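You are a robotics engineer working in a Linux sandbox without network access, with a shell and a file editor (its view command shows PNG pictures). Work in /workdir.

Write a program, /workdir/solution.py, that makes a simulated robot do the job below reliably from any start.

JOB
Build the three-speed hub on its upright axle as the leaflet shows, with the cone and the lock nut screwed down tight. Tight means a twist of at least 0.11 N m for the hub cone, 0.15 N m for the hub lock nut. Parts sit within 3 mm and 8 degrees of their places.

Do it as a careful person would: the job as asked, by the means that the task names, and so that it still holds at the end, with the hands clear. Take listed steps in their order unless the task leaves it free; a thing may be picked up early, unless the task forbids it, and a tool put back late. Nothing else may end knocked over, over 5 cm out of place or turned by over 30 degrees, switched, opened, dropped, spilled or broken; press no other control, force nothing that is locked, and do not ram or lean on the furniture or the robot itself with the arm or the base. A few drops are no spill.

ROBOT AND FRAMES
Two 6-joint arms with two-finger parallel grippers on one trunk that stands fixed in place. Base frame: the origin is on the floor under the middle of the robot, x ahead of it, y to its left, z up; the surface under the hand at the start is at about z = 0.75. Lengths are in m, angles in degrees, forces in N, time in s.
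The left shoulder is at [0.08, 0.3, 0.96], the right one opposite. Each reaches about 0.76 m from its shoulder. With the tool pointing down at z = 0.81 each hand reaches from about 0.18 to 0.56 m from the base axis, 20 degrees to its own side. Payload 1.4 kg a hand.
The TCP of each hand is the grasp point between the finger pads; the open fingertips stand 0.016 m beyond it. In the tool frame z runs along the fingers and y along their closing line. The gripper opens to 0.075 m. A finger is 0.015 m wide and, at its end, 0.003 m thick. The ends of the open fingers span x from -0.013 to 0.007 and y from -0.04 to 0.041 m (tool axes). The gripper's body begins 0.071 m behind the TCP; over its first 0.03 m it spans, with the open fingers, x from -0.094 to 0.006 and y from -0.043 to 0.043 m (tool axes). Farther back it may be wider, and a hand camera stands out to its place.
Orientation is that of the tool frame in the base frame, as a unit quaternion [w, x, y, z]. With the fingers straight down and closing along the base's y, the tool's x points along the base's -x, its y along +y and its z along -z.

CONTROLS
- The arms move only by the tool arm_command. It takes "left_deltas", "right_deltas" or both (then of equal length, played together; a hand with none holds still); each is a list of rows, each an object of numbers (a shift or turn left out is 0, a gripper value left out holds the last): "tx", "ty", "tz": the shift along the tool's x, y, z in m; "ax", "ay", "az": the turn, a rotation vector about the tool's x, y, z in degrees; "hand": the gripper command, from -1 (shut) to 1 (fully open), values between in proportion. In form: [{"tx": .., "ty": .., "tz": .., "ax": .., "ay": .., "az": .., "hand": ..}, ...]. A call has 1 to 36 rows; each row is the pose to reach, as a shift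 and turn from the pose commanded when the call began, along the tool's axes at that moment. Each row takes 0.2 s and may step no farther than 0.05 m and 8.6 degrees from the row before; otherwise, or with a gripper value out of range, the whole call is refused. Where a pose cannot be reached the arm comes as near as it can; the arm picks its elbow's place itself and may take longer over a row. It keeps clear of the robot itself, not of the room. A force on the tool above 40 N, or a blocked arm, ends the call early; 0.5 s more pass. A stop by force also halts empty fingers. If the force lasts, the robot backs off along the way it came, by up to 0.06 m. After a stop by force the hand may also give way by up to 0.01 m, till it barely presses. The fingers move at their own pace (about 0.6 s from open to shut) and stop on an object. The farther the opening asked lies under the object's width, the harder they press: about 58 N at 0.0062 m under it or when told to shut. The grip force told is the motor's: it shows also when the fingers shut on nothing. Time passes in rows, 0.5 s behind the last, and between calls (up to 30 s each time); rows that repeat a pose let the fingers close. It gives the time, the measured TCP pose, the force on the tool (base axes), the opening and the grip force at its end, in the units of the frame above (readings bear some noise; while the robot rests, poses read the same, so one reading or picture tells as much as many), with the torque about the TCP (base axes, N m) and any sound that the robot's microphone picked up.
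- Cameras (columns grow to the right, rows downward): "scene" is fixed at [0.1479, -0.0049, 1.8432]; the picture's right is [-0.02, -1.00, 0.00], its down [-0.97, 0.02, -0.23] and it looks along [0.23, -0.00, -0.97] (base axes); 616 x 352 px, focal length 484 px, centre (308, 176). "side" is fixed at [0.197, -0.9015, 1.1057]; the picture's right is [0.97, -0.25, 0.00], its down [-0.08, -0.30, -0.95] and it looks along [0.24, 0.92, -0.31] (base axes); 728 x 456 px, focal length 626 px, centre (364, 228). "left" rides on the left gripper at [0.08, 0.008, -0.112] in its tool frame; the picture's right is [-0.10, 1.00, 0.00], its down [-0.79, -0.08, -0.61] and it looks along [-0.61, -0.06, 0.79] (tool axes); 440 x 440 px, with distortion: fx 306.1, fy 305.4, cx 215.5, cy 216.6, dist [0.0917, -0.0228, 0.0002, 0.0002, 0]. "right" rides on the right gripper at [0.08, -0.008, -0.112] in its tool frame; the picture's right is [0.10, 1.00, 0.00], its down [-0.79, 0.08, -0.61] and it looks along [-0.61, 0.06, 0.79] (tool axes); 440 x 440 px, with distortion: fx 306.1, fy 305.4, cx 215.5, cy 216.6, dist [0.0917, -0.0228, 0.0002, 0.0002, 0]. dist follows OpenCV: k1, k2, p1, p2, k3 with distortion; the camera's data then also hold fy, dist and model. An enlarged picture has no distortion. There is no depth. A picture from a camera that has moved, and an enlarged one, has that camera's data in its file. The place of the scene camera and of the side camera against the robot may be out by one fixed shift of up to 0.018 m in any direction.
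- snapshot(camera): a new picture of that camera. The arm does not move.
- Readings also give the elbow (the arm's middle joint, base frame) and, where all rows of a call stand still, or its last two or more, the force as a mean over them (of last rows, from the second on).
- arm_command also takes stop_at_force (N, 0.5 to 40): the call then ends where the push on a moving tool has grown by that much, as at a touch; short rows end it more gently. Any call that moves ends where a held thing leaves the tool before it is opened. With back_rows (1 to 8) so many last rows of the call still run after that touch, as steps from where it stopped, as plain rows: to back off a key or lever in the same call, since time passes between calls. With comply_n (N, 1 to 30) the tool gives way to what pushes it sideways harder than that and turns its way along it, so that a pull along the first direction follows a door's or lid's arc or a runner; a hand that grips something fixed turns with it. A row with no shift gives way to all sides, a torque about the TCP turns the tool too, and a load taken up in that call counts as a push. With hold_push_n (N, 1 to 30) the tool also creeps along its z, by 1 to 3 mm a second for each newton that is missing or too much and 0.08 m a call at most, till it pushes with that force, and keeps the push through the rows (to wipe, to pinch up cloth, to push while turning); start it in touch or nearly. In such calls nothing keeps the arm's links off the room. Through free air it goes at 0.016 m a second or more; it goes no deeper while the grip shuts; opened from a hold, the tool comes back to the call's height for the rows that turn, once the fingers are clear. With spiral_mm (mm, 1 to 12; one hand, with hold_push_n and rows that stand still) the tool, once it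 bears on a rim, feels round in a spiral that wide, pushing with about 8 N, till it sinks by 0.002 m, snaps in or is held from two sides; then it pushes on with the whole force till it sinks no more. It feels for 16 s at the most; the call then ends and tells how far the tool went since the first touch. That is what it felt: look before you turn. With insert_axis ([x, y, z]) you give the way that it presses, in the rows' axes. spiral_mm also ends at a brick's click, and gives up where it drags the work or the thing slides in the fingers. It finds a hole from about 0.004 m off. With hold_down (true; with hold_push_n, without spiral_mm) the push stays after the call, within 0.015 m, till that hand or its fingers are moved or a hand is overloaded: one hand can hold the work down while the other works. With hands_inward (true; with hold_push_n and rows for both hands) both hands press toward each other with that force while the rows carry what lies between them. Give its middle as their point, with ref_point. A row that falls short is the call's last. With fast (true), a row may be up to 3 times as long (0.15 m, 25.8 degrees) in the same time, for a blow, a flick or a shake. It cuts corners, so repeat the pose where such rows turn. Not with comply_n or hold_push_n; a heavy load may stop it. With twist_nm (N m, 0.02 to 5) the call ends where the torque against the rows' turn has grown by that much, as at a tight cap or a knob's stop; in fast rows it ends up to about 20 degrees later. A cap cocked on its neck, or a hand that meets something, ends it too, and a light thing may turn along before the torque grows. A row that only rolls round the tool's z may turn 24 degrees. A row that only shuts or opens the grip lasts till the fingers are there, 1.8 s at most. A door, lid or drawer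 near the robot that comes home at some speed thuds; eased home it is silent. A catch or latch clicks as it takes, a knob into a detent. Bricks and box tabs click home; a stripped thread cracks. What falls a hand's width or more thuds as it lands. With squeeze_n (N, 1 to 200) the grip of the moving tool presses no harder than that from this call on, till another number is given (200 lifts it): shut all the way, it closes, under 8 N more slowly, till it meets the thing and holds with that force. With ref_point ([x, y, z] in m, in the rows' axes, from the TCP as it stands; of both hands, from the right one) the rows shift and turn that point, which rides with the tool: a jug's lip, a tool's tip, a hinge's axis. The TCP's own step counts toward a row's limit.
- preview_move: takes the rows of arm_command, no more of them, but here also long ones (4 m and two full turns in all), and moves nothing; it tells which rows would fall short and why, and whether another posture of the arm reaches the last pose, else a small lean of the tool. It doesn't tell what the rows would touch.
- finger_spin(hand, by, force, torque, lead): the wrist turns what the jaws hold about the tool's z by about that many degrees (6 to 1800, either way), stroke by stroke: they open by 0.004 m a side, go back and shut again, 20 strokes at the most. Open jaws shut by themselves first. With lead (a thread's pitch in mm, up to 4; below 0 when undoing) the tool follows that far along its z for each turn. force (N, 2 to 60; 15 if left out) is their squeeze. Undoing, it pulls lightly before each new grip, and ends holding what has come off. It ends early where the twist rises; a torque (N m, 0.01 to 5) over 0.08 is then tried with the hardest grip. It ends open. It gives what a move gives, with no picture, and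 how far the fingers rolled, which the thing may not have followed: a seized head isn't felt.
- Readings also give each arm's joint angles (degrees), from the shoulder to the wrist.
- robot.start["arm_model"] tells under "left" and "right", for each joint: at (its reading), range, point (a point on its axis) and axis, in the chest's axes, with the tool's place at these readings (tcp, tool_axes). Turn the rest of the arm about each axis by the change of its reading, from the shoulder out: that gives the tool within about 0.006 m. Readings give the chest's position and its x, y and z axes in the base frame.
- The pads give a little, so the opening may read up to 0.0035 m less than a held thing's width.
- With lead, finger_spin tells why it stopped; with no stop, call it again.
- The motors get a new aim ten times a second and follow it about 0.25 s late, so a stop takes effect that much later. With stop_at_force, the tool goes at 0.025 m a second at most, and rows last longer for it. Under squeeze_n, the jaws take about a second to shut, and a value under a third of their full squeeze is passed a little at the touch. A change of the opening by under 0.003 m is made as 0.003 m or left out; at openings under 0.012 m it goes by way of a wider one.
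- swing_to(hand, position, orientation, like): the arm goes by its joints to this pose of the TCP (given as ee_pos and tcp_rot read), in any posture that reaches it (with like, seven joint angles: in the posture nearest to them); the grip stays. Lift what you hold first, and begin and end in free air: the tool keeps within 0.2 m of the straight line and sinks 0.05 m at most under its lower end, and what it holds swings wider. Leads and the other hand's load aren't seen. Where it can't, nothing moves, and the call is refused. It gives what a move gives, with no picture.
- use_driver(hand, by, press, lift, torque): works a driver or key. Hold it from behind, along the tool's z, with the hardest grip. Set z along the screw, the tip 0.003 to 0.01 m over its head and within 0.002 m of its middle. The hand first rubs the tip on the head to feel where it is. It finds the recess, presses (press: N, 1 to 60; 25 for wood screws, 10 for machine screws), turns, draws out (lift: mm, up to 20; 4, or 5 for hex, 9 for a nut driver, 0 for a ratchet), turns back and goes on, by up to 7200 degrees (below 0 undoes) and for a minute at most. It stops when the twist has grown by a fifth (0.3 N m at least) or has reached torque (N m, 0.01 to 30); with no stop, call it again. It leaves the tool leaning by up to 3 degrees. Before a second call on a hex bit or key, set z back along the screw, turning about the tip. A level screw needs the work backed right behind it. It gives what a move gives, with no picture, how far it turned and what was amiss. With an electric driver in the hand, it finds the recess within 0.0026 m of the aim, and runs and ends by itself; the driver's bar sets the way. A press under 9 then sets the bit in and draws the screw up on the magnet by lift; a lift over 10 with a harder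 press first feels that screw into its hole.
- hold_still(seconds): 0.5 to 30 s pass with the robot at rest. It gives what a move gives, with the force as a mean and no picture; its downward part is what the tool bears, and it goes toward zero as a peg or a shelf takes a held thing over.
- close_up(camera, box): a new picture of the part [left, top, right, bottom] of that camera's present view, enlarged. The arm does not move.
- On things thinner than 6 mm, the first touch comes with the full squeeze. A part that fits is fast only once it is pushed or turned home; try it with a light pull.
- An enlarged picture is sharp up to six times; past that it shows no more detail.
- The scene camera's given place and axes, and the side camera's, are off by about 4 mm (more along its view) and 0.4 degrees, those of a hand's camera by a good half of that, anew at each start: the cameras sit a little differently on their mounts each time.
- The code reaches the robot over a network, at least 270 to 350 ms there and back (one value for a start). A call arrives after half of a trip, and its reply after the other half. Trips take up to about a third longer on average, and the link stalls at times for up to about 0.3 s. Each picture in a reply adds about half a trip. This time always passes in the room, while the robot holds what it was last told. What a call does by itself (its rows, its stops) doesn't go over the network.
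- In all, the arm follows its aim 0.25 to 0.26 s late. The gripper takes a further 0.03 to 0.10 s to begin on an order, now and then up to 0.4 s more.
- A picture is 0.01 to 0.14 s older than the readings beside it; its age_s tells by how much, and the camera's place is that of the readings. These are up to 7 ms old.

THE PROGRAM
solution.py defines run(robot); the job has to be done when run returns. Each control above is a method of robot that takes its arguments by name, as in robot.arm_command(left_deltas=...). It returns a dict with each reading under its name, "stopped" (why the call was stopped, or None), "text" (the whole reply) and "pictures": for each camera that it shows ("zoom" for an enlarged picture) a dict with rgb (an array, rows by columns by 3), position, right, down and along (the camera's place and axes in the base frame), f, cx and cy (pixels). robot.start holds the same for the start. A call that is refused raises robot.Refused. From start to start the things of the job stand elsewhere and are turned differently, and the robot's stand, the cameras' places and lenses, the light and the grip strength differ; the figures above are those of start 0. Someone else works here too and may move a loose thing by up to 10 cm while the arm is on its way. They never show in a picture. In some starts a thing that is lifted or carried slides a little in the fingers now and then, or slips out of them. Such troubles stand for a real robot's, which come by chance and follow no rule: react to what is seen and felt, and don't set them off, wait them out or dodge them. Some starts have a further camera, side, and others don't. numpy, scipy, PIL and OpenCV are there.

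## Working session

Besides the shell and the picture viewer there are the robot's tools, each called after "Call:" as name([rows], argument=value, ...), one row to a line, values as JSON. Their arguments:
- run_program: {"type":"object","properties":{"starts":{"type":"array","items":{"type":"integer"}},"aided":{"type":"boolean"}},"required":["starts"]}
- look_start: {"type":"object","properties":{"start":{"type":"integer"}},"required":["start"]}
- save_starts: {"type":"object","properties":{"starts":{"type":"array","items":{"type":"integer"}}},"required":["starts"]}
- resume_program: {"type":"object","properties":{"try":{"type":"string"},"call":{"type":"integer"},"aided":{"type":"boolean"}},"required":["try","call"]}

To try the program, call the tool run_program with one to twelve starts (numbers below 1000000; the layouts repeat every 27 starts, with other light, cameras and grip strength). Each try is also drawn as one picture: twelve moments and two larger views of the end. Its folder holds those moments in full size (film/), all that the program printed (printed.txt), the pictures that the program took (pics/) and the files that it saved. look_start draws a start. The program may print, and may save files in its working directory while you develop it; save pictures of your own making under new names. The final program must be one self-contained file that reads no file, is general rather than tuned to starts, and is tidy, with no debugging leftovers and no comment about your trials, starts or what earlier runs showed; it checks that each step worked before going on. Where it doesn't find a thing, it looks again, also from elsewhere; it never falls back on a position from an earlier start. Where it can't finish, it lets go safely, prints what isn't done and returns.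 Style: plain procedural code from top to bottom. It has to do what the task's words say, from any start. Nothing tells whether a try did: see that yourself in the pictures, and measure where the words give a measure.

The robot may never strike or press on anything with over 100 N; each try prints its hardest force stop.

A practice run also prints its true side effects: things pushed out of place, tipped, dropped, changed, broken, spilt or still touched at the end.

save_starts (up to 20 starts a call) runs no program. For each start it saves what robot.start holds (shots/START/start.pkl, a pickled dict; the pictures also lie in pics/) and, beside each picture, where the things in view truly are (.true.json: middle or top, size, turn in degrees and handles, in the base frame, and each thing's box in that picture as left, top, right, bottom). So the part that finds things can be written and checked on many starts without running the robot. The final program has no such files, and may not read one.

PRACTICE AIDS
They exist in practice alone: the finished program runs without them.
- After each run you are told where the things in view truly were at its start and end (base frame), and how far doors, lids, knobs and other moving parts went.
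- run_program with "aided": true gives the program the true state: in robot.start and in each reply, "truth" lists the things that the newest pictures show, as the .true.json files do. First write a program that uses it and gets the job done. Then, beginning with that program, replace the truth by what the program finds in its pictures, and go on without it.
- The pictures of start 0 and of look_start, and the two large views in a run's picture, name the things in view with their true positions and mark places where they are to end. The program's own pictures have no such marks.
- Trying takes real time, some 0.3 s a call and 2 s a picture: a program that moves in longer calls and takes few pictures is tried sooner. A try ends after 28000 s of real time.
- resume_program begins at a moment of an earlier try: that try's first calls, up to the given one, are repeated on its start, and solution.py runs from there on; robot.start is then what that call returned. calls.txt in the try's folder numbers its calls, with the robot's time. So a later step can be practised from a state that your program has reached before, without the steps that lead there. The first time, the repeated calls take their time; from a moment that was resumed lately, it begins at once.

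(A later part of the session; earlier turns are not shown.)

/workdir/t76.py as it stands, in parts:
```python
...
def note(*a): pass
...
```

```bash
cd /workdir; cat src/i_handle.py
```

```text
# ---------------------------------------------------------------- taking a part and letting it go

def screens_near(job, point, *without):
    """The things round a point that may hide it, as (shape, pose); the stand comes last."""
    without += tuple(arm.held for arm in job.arms)
    things = [(part.kind.shape, part.pose) for part in job.parts if all(part is not other for other in without)]
    return [(shape, T) for shape, T in things if np.linalg.norm(T[:2, 3] - point[:2]) < 130] + [(STAND + AXLE, job.stand)]


def look_at_part(job, arm, part, reach):
    """Measures a lying part afresh with the arm's camera."""
    kind = part.kind
    middle = apply(part.pose, (kind.middle, 0, kind.height / 2))
    view = close_up(arm, middle, np.hypot(2 * kind.radius, kind.height) + 2 * reach + 8)
    spread, screens = (reach, reach, 1, 0.3, 0.3, 5 if kind.period else 0.01), screens_near(job, middle, part)
    seen, found = locate([view], kind.shape, part.pose, spread, reach, screens, tries=3)
    if reach > 5 and kind.period >= 60:
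        turned, better = fit_lying(view, kind, seen, 2, screens)
        if better > max(found + 0.03, 0.5):
            seen, found = turned, better
    note("look", arm, view, kind, seen, found, difference(seen, part.pose))
    if found < (0.3 if np.linalg.norm((seen - part.pose)[:2, 3]) < 5 else 0.42):
        raise Lost(part, "is not where it lay")
    part.pose = pose(seen[:3, 3], (0, 0, heading(seen[:, 0])))


def tilt_freedom(kind):
    """How freely a fit may tilt a held part. The spring's slanted end turns would fake a tilt."""
    return 0.003 if kind is SPRING else 1


def look_in_hand(job, arm):
    """Measures how the held part sits in the fingers, also where it has tipped between them. Returns how far it has moved."""
    kind, tool = arm.held.kind, tool_now(arm)
    middle = apply(tool @ arm.grip, (kind.middle, 0, kind.height / 2))
    view = close_up(arm, middle, np.hypot(2 * kind.radius, kind.height) + 18)
    spread, screens = (2, 2, 2, *[4 * tilt_freedom(kind)] * 2, 4 if kind.period else 0.01), screens_near(job, middle)
    seen, found = locate([view], kind.shape, view.tool @ arm.grip, spread, 5, screens, tries=4)
    if found < 0.45:
        pivot = inverse(arm.hold) @ pose((kind.middle, 0, np.mean(kind.band)))
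        for tilt in (-8, 8, -16, 16, -24, 24):
            grip = pose(pivot[:3, 3], (0, tilt, 0)) @ pose(-pivot[:3, 3]) @ arm.grip
            tipped, better = locate([view], kind.shape, view.tool @ grip, spread, 8, screens)
            if better > max(found + 0.05, 0.45):
                seen, found = tipped, better
    change = difference(seen, view.tool @ arm.grip)
    note("hand", arm, view, kind, seen, found, change)
    if found < 0.27 or lean_of(arm.hold @ inverse(view.tool) @ seen) > 11:
        raise Trouble(f"the {kind.name} does not sit right in the fingers")
    arm.grip = inverse(view.tool) @ seen
    return change


def aim_past(arm, goal, change):
    """The aim after a change, but no farther past the goal than friction and load can ask: more would push on something."""
    aim = nudged(arm.aim, change)
    past = (aim - goal)[:3, 3]
    return pose(np.r_[past[:2] * min(0, 13 / max(np.hypot(*past[:2]), 1) - 1), max(0, -11 - past[2])]) @ aim


def steer(arm, goal, within, tries=3):
    """Brings the tool to a pose nearby, aiming past it as far as the joints' friction and the load ask."""
    for _ in range(tries):
        error = difference(goal, tool_now(arm))
        note("+", error[:3].round(1))
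        turned = np.abs(error[3:]).max() > 0.6
        if np.hypot(*error[:2]) < within and abs(error[2]) < 1 and not turned:
            break
        if not move(arm, aim_past(arm, goal, error * np.repeat((1, turned), 3)), step=4, settle=0):
            raise Trouble(f"the {arm.side} hand met something")
    note("steer", np.round(difference(goal, tool_now(arm)), 1))


def home_in(arm, goal, within, aside=4.5):
    """Brings the tool exactly to a pose nearby. It comes from above and from the left, so that friction and play repeat."""
    for _ in range(4):
        error = difference(goal, tool_now(arm))
        shares = (1 if np.abs(error[:3]).max() > 1.5 else 0.6, np.abs(error[3:]).max() > 0.6)
        aim = aim_past(arm, goal, error * np.repeat(shares, 3))
        way = [pose(left * toward(yaw_of(aim) + 90) + up * UP) @ aim
               for left, up in ((aside, 10), (aside, 10), (0.45 * aside, 8), (0, 6), (0, 4), (0, 2))]
        way = [T for T in way if reaches(arm, T, 0.5)] + [aim]
        if not follow(arm, between(arm, arm.aim, way[0], 12)[:-1] + way):
            raise Trouble(f"the {arm.side} hand met something")
        error = difference(goal, tool_now(arm))
        note("+", error[:3].round(1))
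        if np.hypot(*error[:2]) < within and abs(error[2]) < max(1.3, within) and np.abs(error[3:]).max() < 0.9:
            break
    note("steer", error.round(1))


def close_on(job, arm, part, hold, width):
    """Brings the fingers exactly round a lying part and shuts them; higher up, if they catch something wider below.

    Returns the hold that they have got.
    """
    opening = arm.opening
    for _ in range(3):
        for allowed in (1.3, 1.3, 2, 2, 2.5, 3.5):
            steer(arm, part.pose @ hold, 0.9)
            if np.abs(difference(part.pose @ hold, tool_now(arm))[:3]).max() > 2:
                home_in(arm, part.pose @ hold, 1.2, 0)
            look_at_part(job, arm, part, 3)
            off = np.abs(difference(part.pose @ hold, tool_now(arm))[:3]).max()
            if off < allowed:
                break
        if off > 3.5:
            raise Trouble(f"the fingers can't get round the {part.kind.name}")
        set_fingers(arm, 0)
        note("width", arm.width, arm.reply[arm.side + "_grasp_force"])
        if -4.5 < arm.width - width < 2.5:
            return hold
        if arm.width < width:
            break
        set_fingers(arm, opening)
        hold = raised(hold, 1.2)
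        move(arm, raised(arm.aim, 5), settle=0)
    raise Lost(part, "was missed by the fingers")


def take(job, part, way):
    """Picks a part up from the table."""
    arm, kind = way.arm, part.kind
    hold, width = hold_of(kind, way.grip, way.pitch, way.lowest), width_of(kind, way.grip)
    job.tried.append((arm.side, way.pitch))
    above = kind.height - kind.band[0] + 12
    make_room(job, arm, raised(part.pose @ hold, above))
    set_fingers(arm, width + 2 * way.gap, squeeze_n=15 if way.lowest else 200)
    travel(job, arm, raised(part.pose @ hold, above))
    planned = part.pose
    look_at_part(job, arm, part, 15)
    turn = heading(part.pose[:, 0]) - heading(planned[:, 0])
    if kind.period >= 60 and abs(wrap(turn, kind.period)) > 15:
        raise Trouble(f"the {kind.name} lies otherwise than thought")
    if kind.period:
        part.pose = part.pose @ spin(wrap(turn, kind.period) - turn)
    steer(arm, raised(part.pose @ hold, above - 5), 1.5, 2)
    if not move(arm, raised(arm.aim, 6 - above), step=7, settle=0):
        raise Trouble(f"the fingers met something on their way to the {kind.name}")
    try:
        arm.hold = close_on(job, arm, part, hold, width)
    except Trouble:
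        part.pose = planned
        raise
    arm.held, arm.grip, arm.bias = part, inverse(tool_now(arm)) @ part.pose, np.eye(4)
    arm.grip[1, 3] = inverse(hold)[1, 3]
    for rise in (24, 14, 14):
        if held_height(arm) < 11 and not move(arm, raised(arm.aim, rise), step=8, settle=1):
            raise Trouble(f"the {kind.name} did not come up")
    look_in_hand(job, arm)


def held_pose(arm):
    return arm.bias @ tool_now(arm) @ arm.grip


def held_height(arm):
    return held_pose(arm)[2, 3] - TABLE


def ease(arm):
    """Takes back what the tool is aimed below its place, so that it does not spring down when it comes free."""
    pressed = tool_now(arm)[2, 3] - arm.aim[2, 3]
    if pressed > 4:
        move(arm, raised(arm.aim, pressed - 2), settle=0)


def let_go(arm):
    """Opens the fingers a little and lifts them off the part."""
    ease(arm)
    part = arm.held
    part.pose, arm.held = held_pose(arm), None
    set_fingers(arm, arm.width + 1 + 2 * FINGER_GAP)
    move(arm, raised(tool_now(arm), part.kind.height - part.kind.band[0] + 12), step=8, settle=0)


def lower(arm, height, step, guided=0.0, press=12.0):
    """Lowers the held part to a height, kept on its line for the first guided millimetres. Tells whether it got there.

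    Where the part catches, the tool is aimed past it by press millimetres at the most.
    """
    line = held_pose(arm)
    slack = press - max(0, tool_now(arm)[2, 3] - arm.aim[2, 3])
    while (left := held_height(arm) - height) > 0.7 and slack > 0:
        off = (line - held_pose(arm))[:3, 3]
        down = np.clip(left, 2, step)
        if not move(arm, nudged(arm.aim, np.r_[0.7 * off[:2] * (off[2] < guided), -down, 0, 0, 0]), step=6, settle=0):
            return False
        slack = min(press, slack - down + left - (held_height(arm) - height))
        note("+", np.r_[-(line - held_pose(arm))[:2, 3], held_height(arm), arm.reply[arm.side + "_force"][2]].round(1))
    note("lower", height)
    return left <= 0.7


def wiggle(arm, middle, radius, twist=0.0):
    """Draws the aim once round a small circle, twisting to and fro, so that a part that bears on a rim finds its way in."""
    angles = np.arange(0, 450, 45)
    sizes = np.minimum(np.minimum(np.arange(1, 11), np.arange(10, 0, -1)) / 2, 1)
    follow(arm, [nudged(middle, size * np.r_[radius * toward(angle), 0, 0, twist * np.sin(np.radians(2 * angle))])
                 for angle, size in zip(angles, sizes)] + [middle])


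def work_down(arm, height, step, guided=0.0, near=0.0):
    """Lowers the held part to a height, or to within near of it, wiggling it where it catches. Tells whether it got there."""
    line, wiggles = held_pose(arm), 0
    while not lower(arm, height, step, guided) and held_height(arm) > height + near:
        caught = held_height(arm)
        while held_height(arm) > caught - 1.5:
            if wiggles == 4:
                return False
            wiggles += 1
            back = np.clip((line - held_pose(arm))[:3, 3], -4, 4) * (1, 1, 0) * (guided > 0)
            keyed = arm.held.kind in (CLUTCH, CARRIER, PLANET, GEAR_RING, PLATE, PAWL)
            wiggle(arm, pose(back) @ arm.aim, 1.5 + 1.5 * wiggles, 1.5 * wiggles * keyed)
            note("wiggle", wiggles, (held_pose(arm) - line)[:2, 3], held_height(arm), arm.reply[arm.side + "_force"])
        guided = 0
    return True


def put_down(job, arm, at):
    """Sets the held part down on the table. One that has tipped in the fingers is let go when its rim touches."""
    part = arm.held
    arm.grip, arm.bias = inverse(arm.hold), np.eye(4)
    make_room(job, arm, raised(at, 25) @ arm.hold)
    travel(job, arm, raised(at, 25) @ arm.hold)
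    lower(arm, -2, 6, press=7)
    if held_height(arm) > 6 + 0.4 * part.kind.radius:
        raise Trouble(f"the {part.kind.name} does not get down to the table")
    let_go(arm)
    part.pose = pose((*part.pose[:2, 3], TABLE), (0, 0, heading(part.pose[:, 0])))
    look_at_part(job, arm, part, 8)


# ---------------------------------------------------------------- lining a part up, with the other hand's camera watching

def find_post(job, arm):
    """The pose from which the arm watches the axle without being in the way."""
    target, points = apply(job.stand, (0, 0, 100)), np.r_[job.fixed_points, apply(job.stand, SHELL.studs)]
    options = [(abs(turn) / 12 + abs(pitch - 32) / 10 + abs(distance - 400) / 35, bearing(arm, target) + turn, pitch, distance)
               for turn in range(-30, 31, 6) for pitch in (26, 32, 38, 44) for distance in (350, 375, 400, 430)]
    for _, yaw, pitch, distance in sorted(options):
        T = viewpoint(arm, target, yaw, pitch, distance, np.tan(np.radians(52.5 - pitch - 34)))
        if reaches(arm, T, 5) and clearance(job, T, gripper_solids(WIDEST), points) > 15:
            return T
    raise Trouble(f"the {arm.side} arm has no place to watch from")


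def make_room(job, arm, goal):
    """Parks the other arm unless it stands at its post and this arm's goal is well away from there."""
    other = other_arm(job, arm)
    if not at_post(other) or arm.outward * (goal[1, 3] - other.aim[1, 3]) < 200:
        park(job, other)


def at_post(arm):
    return arm.post is not None and np.abs(difference(arm.aim, arm.post)).max() < 1


def watch(job, arm):
    """Takes the arm to its post and ties its camera to the stand."""
    if at_post(arm) and arm.opening == WIDEST:
        return
    travel(job, arm, arm.post, settle=1)
    set_fingers(arm, WIDEST)
    view, worker = close_up(arm, apply(job.stand, (0, 0, 60)), 220), other_arm(job, arm)
    screens = screens_near(job, job.stand[:3, 3])[:-1] + [(gripper_solids(worker.width, 0.8), tool_now(worker))]
    seen, found = locate([view], STAND + AXLE, job.stand, (2, 2, 2, 0.2, 0.2, 0.2), 4, screens, (1.5, 0.7, 0.4), tries=3)
    note("anchor", arm, view, SimpleNamespace(shape=STAND + AXLE, name="stand"), seen, found, difference(seen, job.stand))
    arm.bias = job.stand @ inverse(seen) if found > 0.4 else np.eye(4)


def set_pose(job, part, T):
    """Gives a part of the hub a new pose; what sits on its pins goes along."""
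    for other in job.parts:
        if other.fitted and other.base is part:
            set_pose(job, other, T @ inverse(part.pose) @ other.pose)
    part.pose = T


def measure(job, arm, base=None):
    """Sees the held part and what it goes onto (the axle, or the part base) with both cameras. Tells how clear it was."""
    watcher, kind = other_arm(job, arm), arm.held.kind
    focus = apply(tool_now(arm) @ arm.grip, (kind.middle, 0, kind.height / 2 - 6))
    field = max(2 * kind.radius + 18, kind.height + 32, 0 if base is None else 56)
    own, other = close_up(arm, focus, field), close_up(watcher, focus, field + 20)
    screens = screens_near(job, focus, base)[:-1]
    centred = job.stand if base is None else pose((*job.stand[:2, 3], TABLE + SEATS[base.kind.name]), (0, 0, heading(base.pose[:, 0])))

    def unpack(x):
        tool = pose(x[6:9]) @ own.tool
        return tool, nudged(tool @ arm.grip, x[:6]), centred if base is None else nudged(centred, x[12:])

    def layout(x):
        tool, held, target = unpack(x)
        entries = []
        for view, eye in ((own, tool @ arm.mount), (other, pose(x[9:12]) @ watcher.bias @ other.eye)):
            back = inverse(eye)
            shapes = [(kind.shape, back @ held), (AXLE, back @ job.stand)] + ([] if base is None else [(base.kind.shape, back @ target)])
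            covers = [(shape, back @ T) for shape, T in screens] + [view.hand] + ([] if view is own else [(own.hand[0], back @ tool)])
            entries += [(view, shape, T, covers + shapes[:k] + shapes[k + 1:]) for k, (shape, T) in enumerate(shapes)]
        return entries

    spread = np.r_[0.6, 0.6, 0.6, [1.5 * tilt_freedom(kind)] * 2, 1.5 if kind.period else 0.01, 1.5, 1.5, 1.5, 0.4, 0.4, 0.4,
                   [] if base is None else (0.3, 0.3, 0.3, 0.2, 0.2, 2)]
    fit = fit_edges(layout, spread, np.r_[np.zeros(6), arm.bias[:3, 3], np.zeros(len(spread) - 9)])
    note("first", fit[0][6:9], np.array(fit[2]))
    x, _, found = refit_shifted(layout, spread, fit, 6, 6)
    tool, held, target = unpack(x)
    note("measure", layout(x), x, np.array(found))
    arm.bias, arm.grip = pose(x[6:9]), inverse(tool) @ held
    if base is not None:
        set_pose(job, base, target)
    return found[0]


def line_up(job, arm, height, tolerance):
    """Brings the held part upright over its seat, its underside at a height. Each try is allowed a little more."""
    part, kind = arm.held, arm.held.kind
    base = fitted(job, GUIDES[kind.name])[0] if kind.name in GUIDES else part.base
    base = base if height < AXLE_TIP else None
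    for slack in (1, 1, 1.3, 1.6, 2, 2.5, 3):
        if measure(job, arm, base) < 0.3:
            look_in_hand(job, arm)
        held, seat = held_pose(arm), job.stand if base is None else base.pose @ pose(base.kind.height * UP)
        seat = seat if part.base is None else part.base.pose @ part.seat
        error = difference(pose((*seat[:2, 3], TABLE + height), (0, 0, heading((seat if kind in (PLATE, PAWL) else held)[:, 0]))), held)
        note("line up", error)
        if np.hypot(*error[:2]) < tolerance * slack and abs(error[2]) < max(2, tolerance) and np.abs(error[3:]).max() < 1.2 * slack:
            return
        home_in(arm, inverse(arm.bias) @ nudged(held, error) @ inverse(arm.grip), 0.8 * tolerance * slack)
    raise Trouble(f"the {kind.name} can't be lined up")


def deepest(job, arm):
    """How low the held part can be brought before the hand meets the axle or the hub. A pawl has to get between its stops."""
    kind, height = arm.held.kind, held_height(arm)
    points, solids = obstacles(job, arm), gripper_solids(kind.width + FINGER_GAP)
    tool = raised(arm.bias @ tool_now(arm), -height)
    least = min(0.3 if kind is PAWL else 2.0, clearance(job, raised(tool, height), solids, points) - 0.5)
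    while height > SEATS[kind.name] and clearance(job, raised(tool, height - 1), solids, points) > least:
        height -= 1
    return max(height, SEATS[kind.name] + 4 * (kind is SMALL_CAGE))


def pass_gate(job, arm, gate, tolerance):
    """Gets the held part past a rim at the height gate.

    The ball ring tips in the fingers when pressed on a rim, so it is tried lightly and lined up anew before it is wiggled.
    """
    kind = arm.held.kind
    for attempt in range(5):
        line_up(job, arm, gate + 3.2, tolerance)
        line = held_pose(arm)
        height = max(gate - 5, deepest(job, arm))
        lightly = kind is BALL_RING and attempt < 3
        if lower(arm, height, 2.5, 4, 6 + attempt) if lightly else work_down(arm, height, 3, 4):
            beside = np.hypot(*(held_pose(arm) - line)[:2, 3]) > tolerance + 6
            if not beside and (kind is not BALL_RING or np.abs(look_in_hand(job, arm)[3:5]).max() < 4):
                return
        move(arm, raised(arm.aim, max(0, tool_now(arm)[2, 3] - arm.aim[2, 3]) + gate + 10 - held_height(arm)), step=6, settle=0)
        look_in_hand(job, arm)
    raise Trouble(f"the {kind.name} does not go on")


def bring_home(job, arm, gates):
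    """Takes the held part through its gates down to its seat, or as near to it as the hand can go."""
    kind = arm.held.kind
    for gate, tolerance in gates:
        if held_height(arm) > gate + 20:
            work_down(arm, gate + 7, 35, near=3)
        pass_gate(job, arm, gate, tolerance)
    if kind in (CONE, NUT):
        lower(arm, SEATS[kind.name], 7)
    else:
        work_down(arm, deepest(job, arm), 10, near=2)


def turn_by_planets(view, T):
    """How far the carrier has turned from pose T (camera frame), told by where the brass tops of its planets show."""
    tops = np.concatenate([apply(pin, np.c_[circle(4.2, corners=16), np.full(16, PLANET.height)]) for pin in PLANET_PINS])
    yellow = cv2.GaussianBlur(view.rgb[..., 1] * np.float32(np.exp(-view.arm.grey[1])) - view.rgb[..., 2], (0, 0), 4)
    return max(range(-60, 60), key=lambda turn: sample(yellow, to_pixels(view, apply(T @ spin(turn), tops))[None]).mean())


def look_at_hub(job, arm, part, rise=2.0, twist=5.0):
    """Measures a part on the hub against the axle, searching within rise and twist. Returns the share of its edges found."""
    kind, other = part.kind, other_arm(job, arm)
    focus = apply(part.pose, (kind.middle, 0, kind.height / 2 + 8))
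    view = close_up(arm, focus, max(2 * kind.radius, kind.height + 2 * rise) + 40)
    riders = [rider for rider in job.parts if rider.fitted and rider.base is part]
    screens = screens_near(job, focus, part, *riders)[:-1] + [(gripper_solids(other.width, 0.8), tool_now(other))]
    spread = np.r_[0.4, 0.4, 2, 1, 1, 4 if kind.period else 0.01, np.full(3, 0.4 if at_post(arm) else 1.5)]
    bias = arm.bias if at_post(arm) else np.eye(4)
    seat = job.stand if part.base is None else part.base.pose @ part.seat
    lowest = TABLE + SEATS[kind.name]
    upright = pose((*seat[:2, 3], max(part.pose[2, 3], lowest)), (0, 0, heading(part.pose[:, 0])))
    if kind is CARRIER and fitted(job, GEAR_RING):
        upright, twist = upright @ spin(turn_by_planets(view, inverse(bias @ view.eye) @ upright)), 5
        note("planets", heading(upright[:, 0]) % 120)

    def layout(x, start):
        back = inverse(pose(x[6:]) @ bias @ view.eye)
        shapes = [(kind.shape, back @ nudged(start, x[:6])), (AXLE, back @ job.stand)]
        covers = [(shape, back @ T) for shape, T in screens] + [view.hand]
        covers += [(rider.kind.shape, shapes[0][1] @ inverse(part.pose) @ rider.pose) for rider in riders]
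        return [(view, shape, T, covers + [shapes[1 - k]]) for k, (shape, T) in enumerate(shapes)]

    twist = min(twist, kind.period / 2)
    starts = [raised(upright, z) @ spin(turn) for z in np.arange(-(rise // 1.5), rise // 1.5 + 1) * 1.5
              for turn in np.arange(-(twist // 5), twist // 5 + 1) * 5 if upright[2, 3] + z > lowest - 1.6]
    starts = sorted(starts, key=lambda start: -edge_score(*layout(np.zeros(9), start)[0]))[:2]
    fits = [(start, *fit_edges(lambda x: layout(x, start), spread)) for start in starts]
    start, x, _, found = max(fits, key=lambda fit: fit[3][0])
    note("hub", layout(x, start), kind.name, np.r_[difference(nudged(start, x[:6]), job.stand)[:3], lean_of(nudged(start, x[:6])), heading(nudged(start, x[:6])[:, 0])], x[6:], np.array(found))
    if found[0] > 0.35:
        arm.bias = bias if at_post(arm) else pose(x[6:])
        set_pose(job, part, nudged(start, x[:6]))
    return found[0]


# ---------------------------------------------------------------- turning things about the axle

def grip_pose(arm, part, yaw, pitch):
    """The tool's pose for a part on the axle: a little high, to stay off what is under it."""
    return inverse(arm.bias) @ pose(middle_of(part) + (-part.kind.middle, 0, 1)) @ hold_of(part.kind, yaw, pitch)


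def grip_on_axle(arm, part, yaw, pitch, squeeze):
    """Shuts the fingers on a part that sits on the axle; higher up, if they catch something wider below it."""
    kind, opening, goal = part.kind, arm.opening, grip_pose(arm, part, yaw, pitch)
    width = width_of(kind, yaw - heading(part.pose[:, 0]))
    for _ in range(4):
        steer(arm, goal, 1.5)
        if abs(goal[2, 3] - tool_now(arm)[2, 3]) > 1.8:
            home_in(arm, goal, 1.5, 0)
        set_fingers(arm, 0, squeeze_n=squeeze)
        note("grip", arm.width, arm.reply[arm.side + "_grasp_force"], arm.reply[arm.side + "_ft_torque"])
        if -4.5 < arm.width - width < (1.2 if kind is NUT else 3):
            return
        goal = raised(goal, 1.5 if arm.width > width else -1)
        set_fingers(arm, opening)
    raise Trouble(f"the fingers missed the {kind.name}")


def swing(arm, part, pitch, first, last, lead=0.0, **options):
    """Swings the hand about the axle from one heading to another, sinking by lead for each turn clockwise."""
    offset = arm.aim[:3, 3] - grip_pose(arm, part, first, pitch)[:3, 3]
    yaws = np.linspace(first, last, int(np.ceil(abs(last - first) / 7.5)) + 1)
    poses = [pose(offset * (0, 0, 1) + UP * lead * (yaw - first) / 360) @ grip_pose(arm, part, yaw, pitch) for yaw in yaws]
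    return follow(arm, between(arm, arm.aim, poses[1], 20, 8)[:-1] + poses[1:], **options) if len(poses) > 1 else True


def straddle(job, way, part, yaw):
    """Brings the open fingers down on both sides of a part that sits on the axle."""
    arm, kind = way.arm, part.kind
    park(job, other_arm(job, arm))
    set_fingers(arm, width_of(kind, yaw - heading(part.pose[:, 0])) + 2 * (FINGER_GAP if kind in (PLANET, PAWL) else SWING_GAP))
    arm.bias = np.eye(4)
    above = min(kind.height - kind.band[0] + 8, 14)
    travel(job, arm, raised(grip_pose(arm, part, yaw, way.pitch), above))
    look_at_hub(job, arm, part)
    steer(arm, raised(grip_pose(arm, part, yaw, way.pitch), above - 4), 1.5, 2)
    move(arm, raised(arm.aim, 5 - above), step=5, settle=0)


def stroke(job, way, part, first, last, squeeze, lead=0.0, **options):
    """Grips a part on the axle, turns it, and lets it go. Returns the turn, and whether a growing twist ended it."""
    arm, kind = way.arm, part.kind
    grip_on_axle(arm, part, first, way.pitch, squeeze)
    start = yaw_of(tool_now(arm))
    swing(arm, part, way.pitch, first, last, lead, **options)
    turned, stopped = wrap(yaw_of(tool_now(arm)) - start), "torque grew" in (arm.reply["stopped"] or "")
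    note("stroke", turned, arm.reply[arm.side + "_ft_torque"], arm.reply[arm.side + "_force"], arm.width, difference(tool_now(arm), arm.aim), arm.reply["stopped"])
    set_fingers(arm, kind.width + 2 * SWING_GAP)
    set_pose(job, part, raised(part.pose, lead * turned / 360) @ spin(turned))
    return turned, stopped


def doorway(way, yaw):
    """The heading nearest to yaw along which the hand has reach to spare for coming to the hub and leaving it."""
    middle = (way.low + way.high) / 2
    return float(np.clip(yaw, middle - 25, middle + 25))


def leave_hub(job, way, part, yaw):
    swing(way.arm, part, way.pitch, yaw, doorway(way, yaw))
    move(way.arm, raised(way.arm.aim, 16), step=8, settle=0)
    park(job, way.arm)


def turn_on_axle(job, part, angle):
    """Turns the carrier or the pawl plate by its rim."""
    way, goal = choose_swing(job, part), heading(part.pose[:, 0]) + angle
    middle = (way.low + way.high) / 2
    at = doorway(way, middle - angle / 2)
    straddle(job, way, part, at)
    for _ in range(8):
        left = wrap(goal - heading(part.pose[:, 0]))
        if abs(left) < 5:
            break
        half = np.clip(left, way.low - way.high, way.high - way.low) / 2
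        swing(way.arm, part, way.pitch, at, middle - half)
        stroke(job, way, part, middle - half, middle + half, 15)
        at = middle + half
        look_at_hub(job, way.arm, part, 0, 10)
    leave_hub(job, way, part, at)


def screw_down(job, part):
    """Screws the cone or the nut down, stroke by stroke, until it withstands the twist in two strokes running."""
    way, kind = choose_swing(job, part), part.kind
    note("swing", way.arm.side, way.pitch, way.low, way.high)
    at, tight = doorway(way, way.high), 0
    straddle(job, way, part, at)
    for _ in range(int(10 * 360 / min(way.high - way.low - 30, 120)) + 4):
        first = way.high - ((way.high - heading(part.pose[:, 0])) % 60 if kind is NUT else 0)
        swing(way.arm, part, way.pitch, at, first)
        turned, stopped = stroke(job, way, part, first, way.low, 32, LEAD, twist_nm=TWISTS[kind.name])
        at = first + turned
        look_at_hub(job, way.arm, part, 1.5, 30)
        tight = tight + 1 if stopped and (not tight or turned > -50) else int(stopped)
        if tight == 2:
            break
    leave_hub(job, way, part, at)
    if tight < 2:
        raise Trouble(f"the {kind.name} does not come tight")
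```

```bash
cd /workdir; cat chk.py; cat ed.py; python3 -m pyflakes --version; awk 'length>140 && !/^ *note\(/{print FILENAME": "FNR": "length}' src/*.py; grep -c "note(" src/*.py; awk 'length>130 && !/^ *note\(/' src/*.py | wc -l; awk 'length>120 && !/^ *note\(/' src/*.py | wc -l
```

```text
import builtins,symtable
src=open('/workdir/solution.py').read(); top=symtable.symtable(src,'s','exec'); G={s.get_name() for s in top.get_symbols() if s.is_assigned() or s.is_imported() or s.is_namespace()}|set(dir(builtins))
def walk(t):
    for s in t.get_symbols():
        if s.is_global() and s.is_referenced() and s.get_name() not in G: print('undefined',s.get_name(),'in',t.get_name())
    for c in t.get_children(): walk(c)
walk(top)
def sub(path, old, new):
    p='/workdir/src/'+path; s=open(p).read()
    assert s.count(old)==1, (path, s.count(old), old[:60])
    open(p,'w').write(s.replace(old,new))
def func(path, name, new):
    import re
    p='/workdir/src/'+path; s=open(p).read()
    m=re.search(r'^def %s\(.*?(?=^\S|\Z)'%name, s, re.S|re.M); assert m, name
    m=re.search(r'^def %s\(.*?\n(?:(?:[ \t].*)?\n)*'%name, s, re.M)
    tail='\n\n' if s[m.end():].strip() else ''
    open(p,'w').write(s[:m.start()]+(new.strip('\n')+'\n'+tail if new.strip() else '')+s[m.end():])
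src/c_vision.py: 188: 144
src/e_room.py: 19: 142
src/e_room.py: 21: 143
src/e_room.py: 46: 151
src/f_survey.py: 66: 160
src/g_search.py: 174: 141
src/g_search.py: 223: 151
src/h_plan.py: 105: 142
src/h_plan.py: 130: 146
src/h_plan.py: 167: 147
src/a_geom.py:0
src/b_parts.py:0
src/c_vision.py:0
src/d_arm.py:1
src/e_room.py:1
src/f_survey.py:0
src/g_search.py:3
src/h_plan.py:0
src/i_handle.py:19
src/k_main.py:7
44
123
python3.13: No module named pyflakes
```

```bash
cd /workdir; awk 'length>130 && !/^ *note\(/{print FILENAME":"FNR": "$0}' src/*.py
```

```text
src/a_geom.py:136:                      for z in np.linspace(piece["high"], piece["low"], 1 + int(np.ceil((piece["high"] - piece["low"] - 1.2) / 5)))])
src/b_parts.py:50:     slab(0, 2.5, toothed(14, [(-0.37, 25.1), (-0.07, 31.2), (0.07, 31.2), (0.37, 25.1)]), 8.27), slab(2.5, 6.05, 18.65, 8.27, edges="ts"),
src/b_parts.py:60: PLANET = make_kind("planet gear", "brass", [slab(0, 12, toothed(14, [(-0.36, 5.83), (-0.14, 7.08), (0.14, 7.08), (0.36, 5.83)]), 2.37)],
src/b_parts.py:73: CONE = make_kind("hub cone", "grey", [slab(0, 10.2, 12.2, 4.85), slab(10.2, 10.8, 11.6, 5.95, edges="t")], 0, 24.5, (3, 11), flips=True)
src/b_parts.py:74: SPACER = make_kind("green spacer", "green", [slab(0.5, 7.4, 10.03, 5.3), slab(7.4, 8.05, 9.5, 6.05, edges="t")], 0, 20, (1, 8), flips=True)
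src/c_vision.py:77:     """How well edge points lie on edges when shifted, on a square grid from -reach to reach pixels. Also gives the grid's line."""
src/c_vision.py:140:                 slope = np.array([((to_pixels(view, apply(other[k][2], points)) - pixels) * normals).sum(1) for other in moved]) * 1e3
src/c_vision.py:188:         shifts = best_shifts(view, *trace(view, back @ guess, points, directions), reach * view.f / apply(back, middle)[2], tries - len(starts))
src/c_vision.py:191:     fits = [fit_edges(lambda x: [(view, shape, back @ nudged(guess, x), cover) for (view, back), cover in zip(seen, covers)], spread, *plan)
src/d_arm.py:198:             take_readings(arm, arm.robot.swing_to(hand=arm.side, position=(command[:3, 3] / 1000).tolist(), orientation=[w, x, y, z],
src/e_room.py:15:             levels = [box((front - grown, 6 + grown), sign * np.array([key[0] / 2 - grown, key[0] / 2 + thick + grown]), [z + grown])
src/e_room.py:19:         solids += [box((-94, 8), (-wide, wide), (-80, -63)), box((-94, 8), (-46, 46), (-101, -68)), box((-100, -10), (-42, 42), (-275, -101))]
src/e_room.py:21:             solids += [box((-10, 80), (-14, 14), (-137, -114)), apply(pose((80, 0, -112), (0, -37.5, 0)), box((-14, 14), (-25, 25), (-24, 3)))]
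src/e_room.py:46:     gaps = [distance_to(solid, local).min() for solid in solids if len(local)] + [distance_to(wall, corners).min() for wall in job.walls + job.leaflet]
src/f_survey.py:39:         return pose((*job.stand[:2, 3] + x[:2], TABLE), (0, 0, x[2])), dict(zip(("right", "left"), x[3:].reshape(2, -1) + USUAL_FLAWS))
src/f_survey.py:66:     rough, found = max((locate([view], STAND + AXLE, guess @ spin(turn), spread, reach, widths=(6, 3, 1.5, 1)) for turn in ((-3, 0, 3) if reach > 8 else (0,))),
src/g_search.py:19:         wood = (cv2.GaussianBlur(coarse * like, (0, 0), blur) + 0.01 * wood) / (cv2.GaussianBlur(like, (0, 0), blur)[..., None] + 0.01)
src/g_search.py:57:         if isinstance(shape, tuple) or (np.abs(to_pixels(view, (back @ T)[:3, 3]) - size / 2) < size / 2 + 170 * view.f / depth).all():
src/g_search.py:76:     fill = total(like * free, inside) / np.maximum(seen, 0.75 * inside.sum()) - total(odd * free, ring) / np.maximum(total(free, ring), 1)
src/g_search.py:100:     likes = {colour: cv2.resize(colour_map(tint, apart, colour).astype(np.float32), free.shape[::-1], interpolation=cv2.INTER_AREA)
src/g_search.py:138:         job.walls = TRUNK + (convex(box((-400, 2000), (left, 2000), (0, 2000))), convex(box((back, 2000), (-2000, 2000), (0, 2000))))
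src/g_search.py:145:         score = behind_stand * sum(cv2.filter2D(image.astype(np.float32), -1, np.float32(mask / mask.sum()), borderType=cv2.BORDER_CONSTANT)
src/g_search.py:165:     odd = cv2.morphologyEx(cv2.morphologyEx(odd.astype(np.uint8), cv2.MORPH_OPEN, np.ones((2, 2))), cv2.MORPH_CLOSE, np.ones((5, 5)))
src/g_search.py:174:         if area > max(45, 0.1 * width ** 2) and width < 190 and np.linalg.norm(place - view.eye[:3, 3]) < 580 and not cut[labels == k].any():
src/g_search.py:206:     poses = [tool_pose(arm.points[0] * (1, 1, 0) + reach * toward(yaw) + (0, 0, 1000), yaw, pitch) for reach in range(170, 471, 60)
src/g_search.py:216:     seen = (np.linalg.norm(local, axis=1) < 530) & (across < 0.62) & (down > -0.62) & (down < np.minimum(0.3, 1.3 * across - 0.24))
src/g_search.py:223:     solids += [apply(part.pose, prism(part.kind.radius, 0, part.kind.height)) for part in job.parts if part.pose[2, 3] + part.kind.height > TABLE + 20]
src/h_plan.py:12: # For each kind: the heights of its underside at which it has to be lined up, each with the millimetres allowed; its seat's height.
src/h_plan.py:13: GATES = {LARGE_CAGE.name: (TIP, SUN), DRIVER.name: (TIP, SUN), BALL_RING.name: ((AXLE_TIP, 4), (54.4, 0.45)), SPRING.name: (TIP, SUN),
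src/h_plan.py:16:          SMALL_CAGE.name: ((AXLE_TIP, 0.7),), CONE.name: ((AXLE_TIP, 0.6),), SPACER.name: ((AXLE_TIP, 0.7),), NUT.name: ((AXLE_TIP, 0.6),)}
src/h_plan.py:105:     turns = [wrap(heading(T[:, 3]) - heading(place[:, 3]) if kind is PLANET else heading(T[:, 0]) - heading(place[:, 0])) for place in places]
src/h_plan.py:130:         poses = [over_seat(job, kind, yaw, 90, z) @ hold_of(kind, 90, pitch) for z in (gates[0][0] + 14, max(gates[-1][0] - 5, SEATS[kind.name]))]
src/h_plan.py:132:             found.append((abs(abs(yaw - yaw_of(watcher.post)) - 55) / 20 + abs(yaw - natural) / 40 + stretch(arm, poses[0]) / 7, yaw))
src/h_plan.py:148:             ends = {grip: min((cost + turning_cost(job, kind, yaw, grip), yaw) for cost, yaw in berths[arm.side, pitch]) for grip in grips}
src/h_plan.py:151:                 ways.append(SimpleNamespace(cost=least + cost + ends[grip][0], arm=arm, pitch=pitch, grip=grip, gap=gap, lowest=0.0,
src/h_plan.py:167:     for _, k in sorted((np.hypot(spot[0] - 380, spot[1]) / 5 - min(room, 70), k) for k, (spot, room) in enumerate(zip(spots, rooms)) if room > 25):
src/h_plan.py:179:             for cost, grip in best_grips(job, arm, part, part.pose, pitch, part.kind.grips, 2 if part.kind is PAWL else 1, gap, lowest):
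src/h_plan.py:213:     styles = ((0, FINGER_GAP, 0), (1, 2.5, 0), (2, FINGER_GAP, OVER_BASE), (2.5, 2.5, OVER_BASE), (3, 1.5, 0), (5, 1.5, OVER_BASE))
src/i_handle.py:287:     centred = job.stand if base is None else pose((*job.stand[:2, 3], TABLE + SEATS[base.kind.name]), (0, 0, heading(base.pose[:, 0])))
src/i_handle.py:298:             shapes = [(kind.shape, back @ held), (AXLE, back @ job.stand)] + ([] if base is None else [(base.kind.shape, back @ target)])
src/i_handle.py:299:             covers = [(shape, back @ T) for shape, T in screens] + [view.hand] + ([] if view is own else [(own.hand[0], back @ tool)])
src/i_handle.py:326:         error = difference(pose((*seat[:2, 3], TABLE + height), (0, 0, heading((seat if kind in (PLATE, PAWL) else held)[:, 0]))), held)
src/i_handle.py:328:         if np.hypot(*error[:2]) < tolerance * slack and abs(error[2]) < max(2, tolerance) and np.abs(error[3:]).max() < 1.2 * slack:
src/k_main.py:266:     job = SimpleNamespace(arms=[make_arm(robot, side) for side in ("right", "left")], parts=[], stand=None, sightings=[], tried=[],
```

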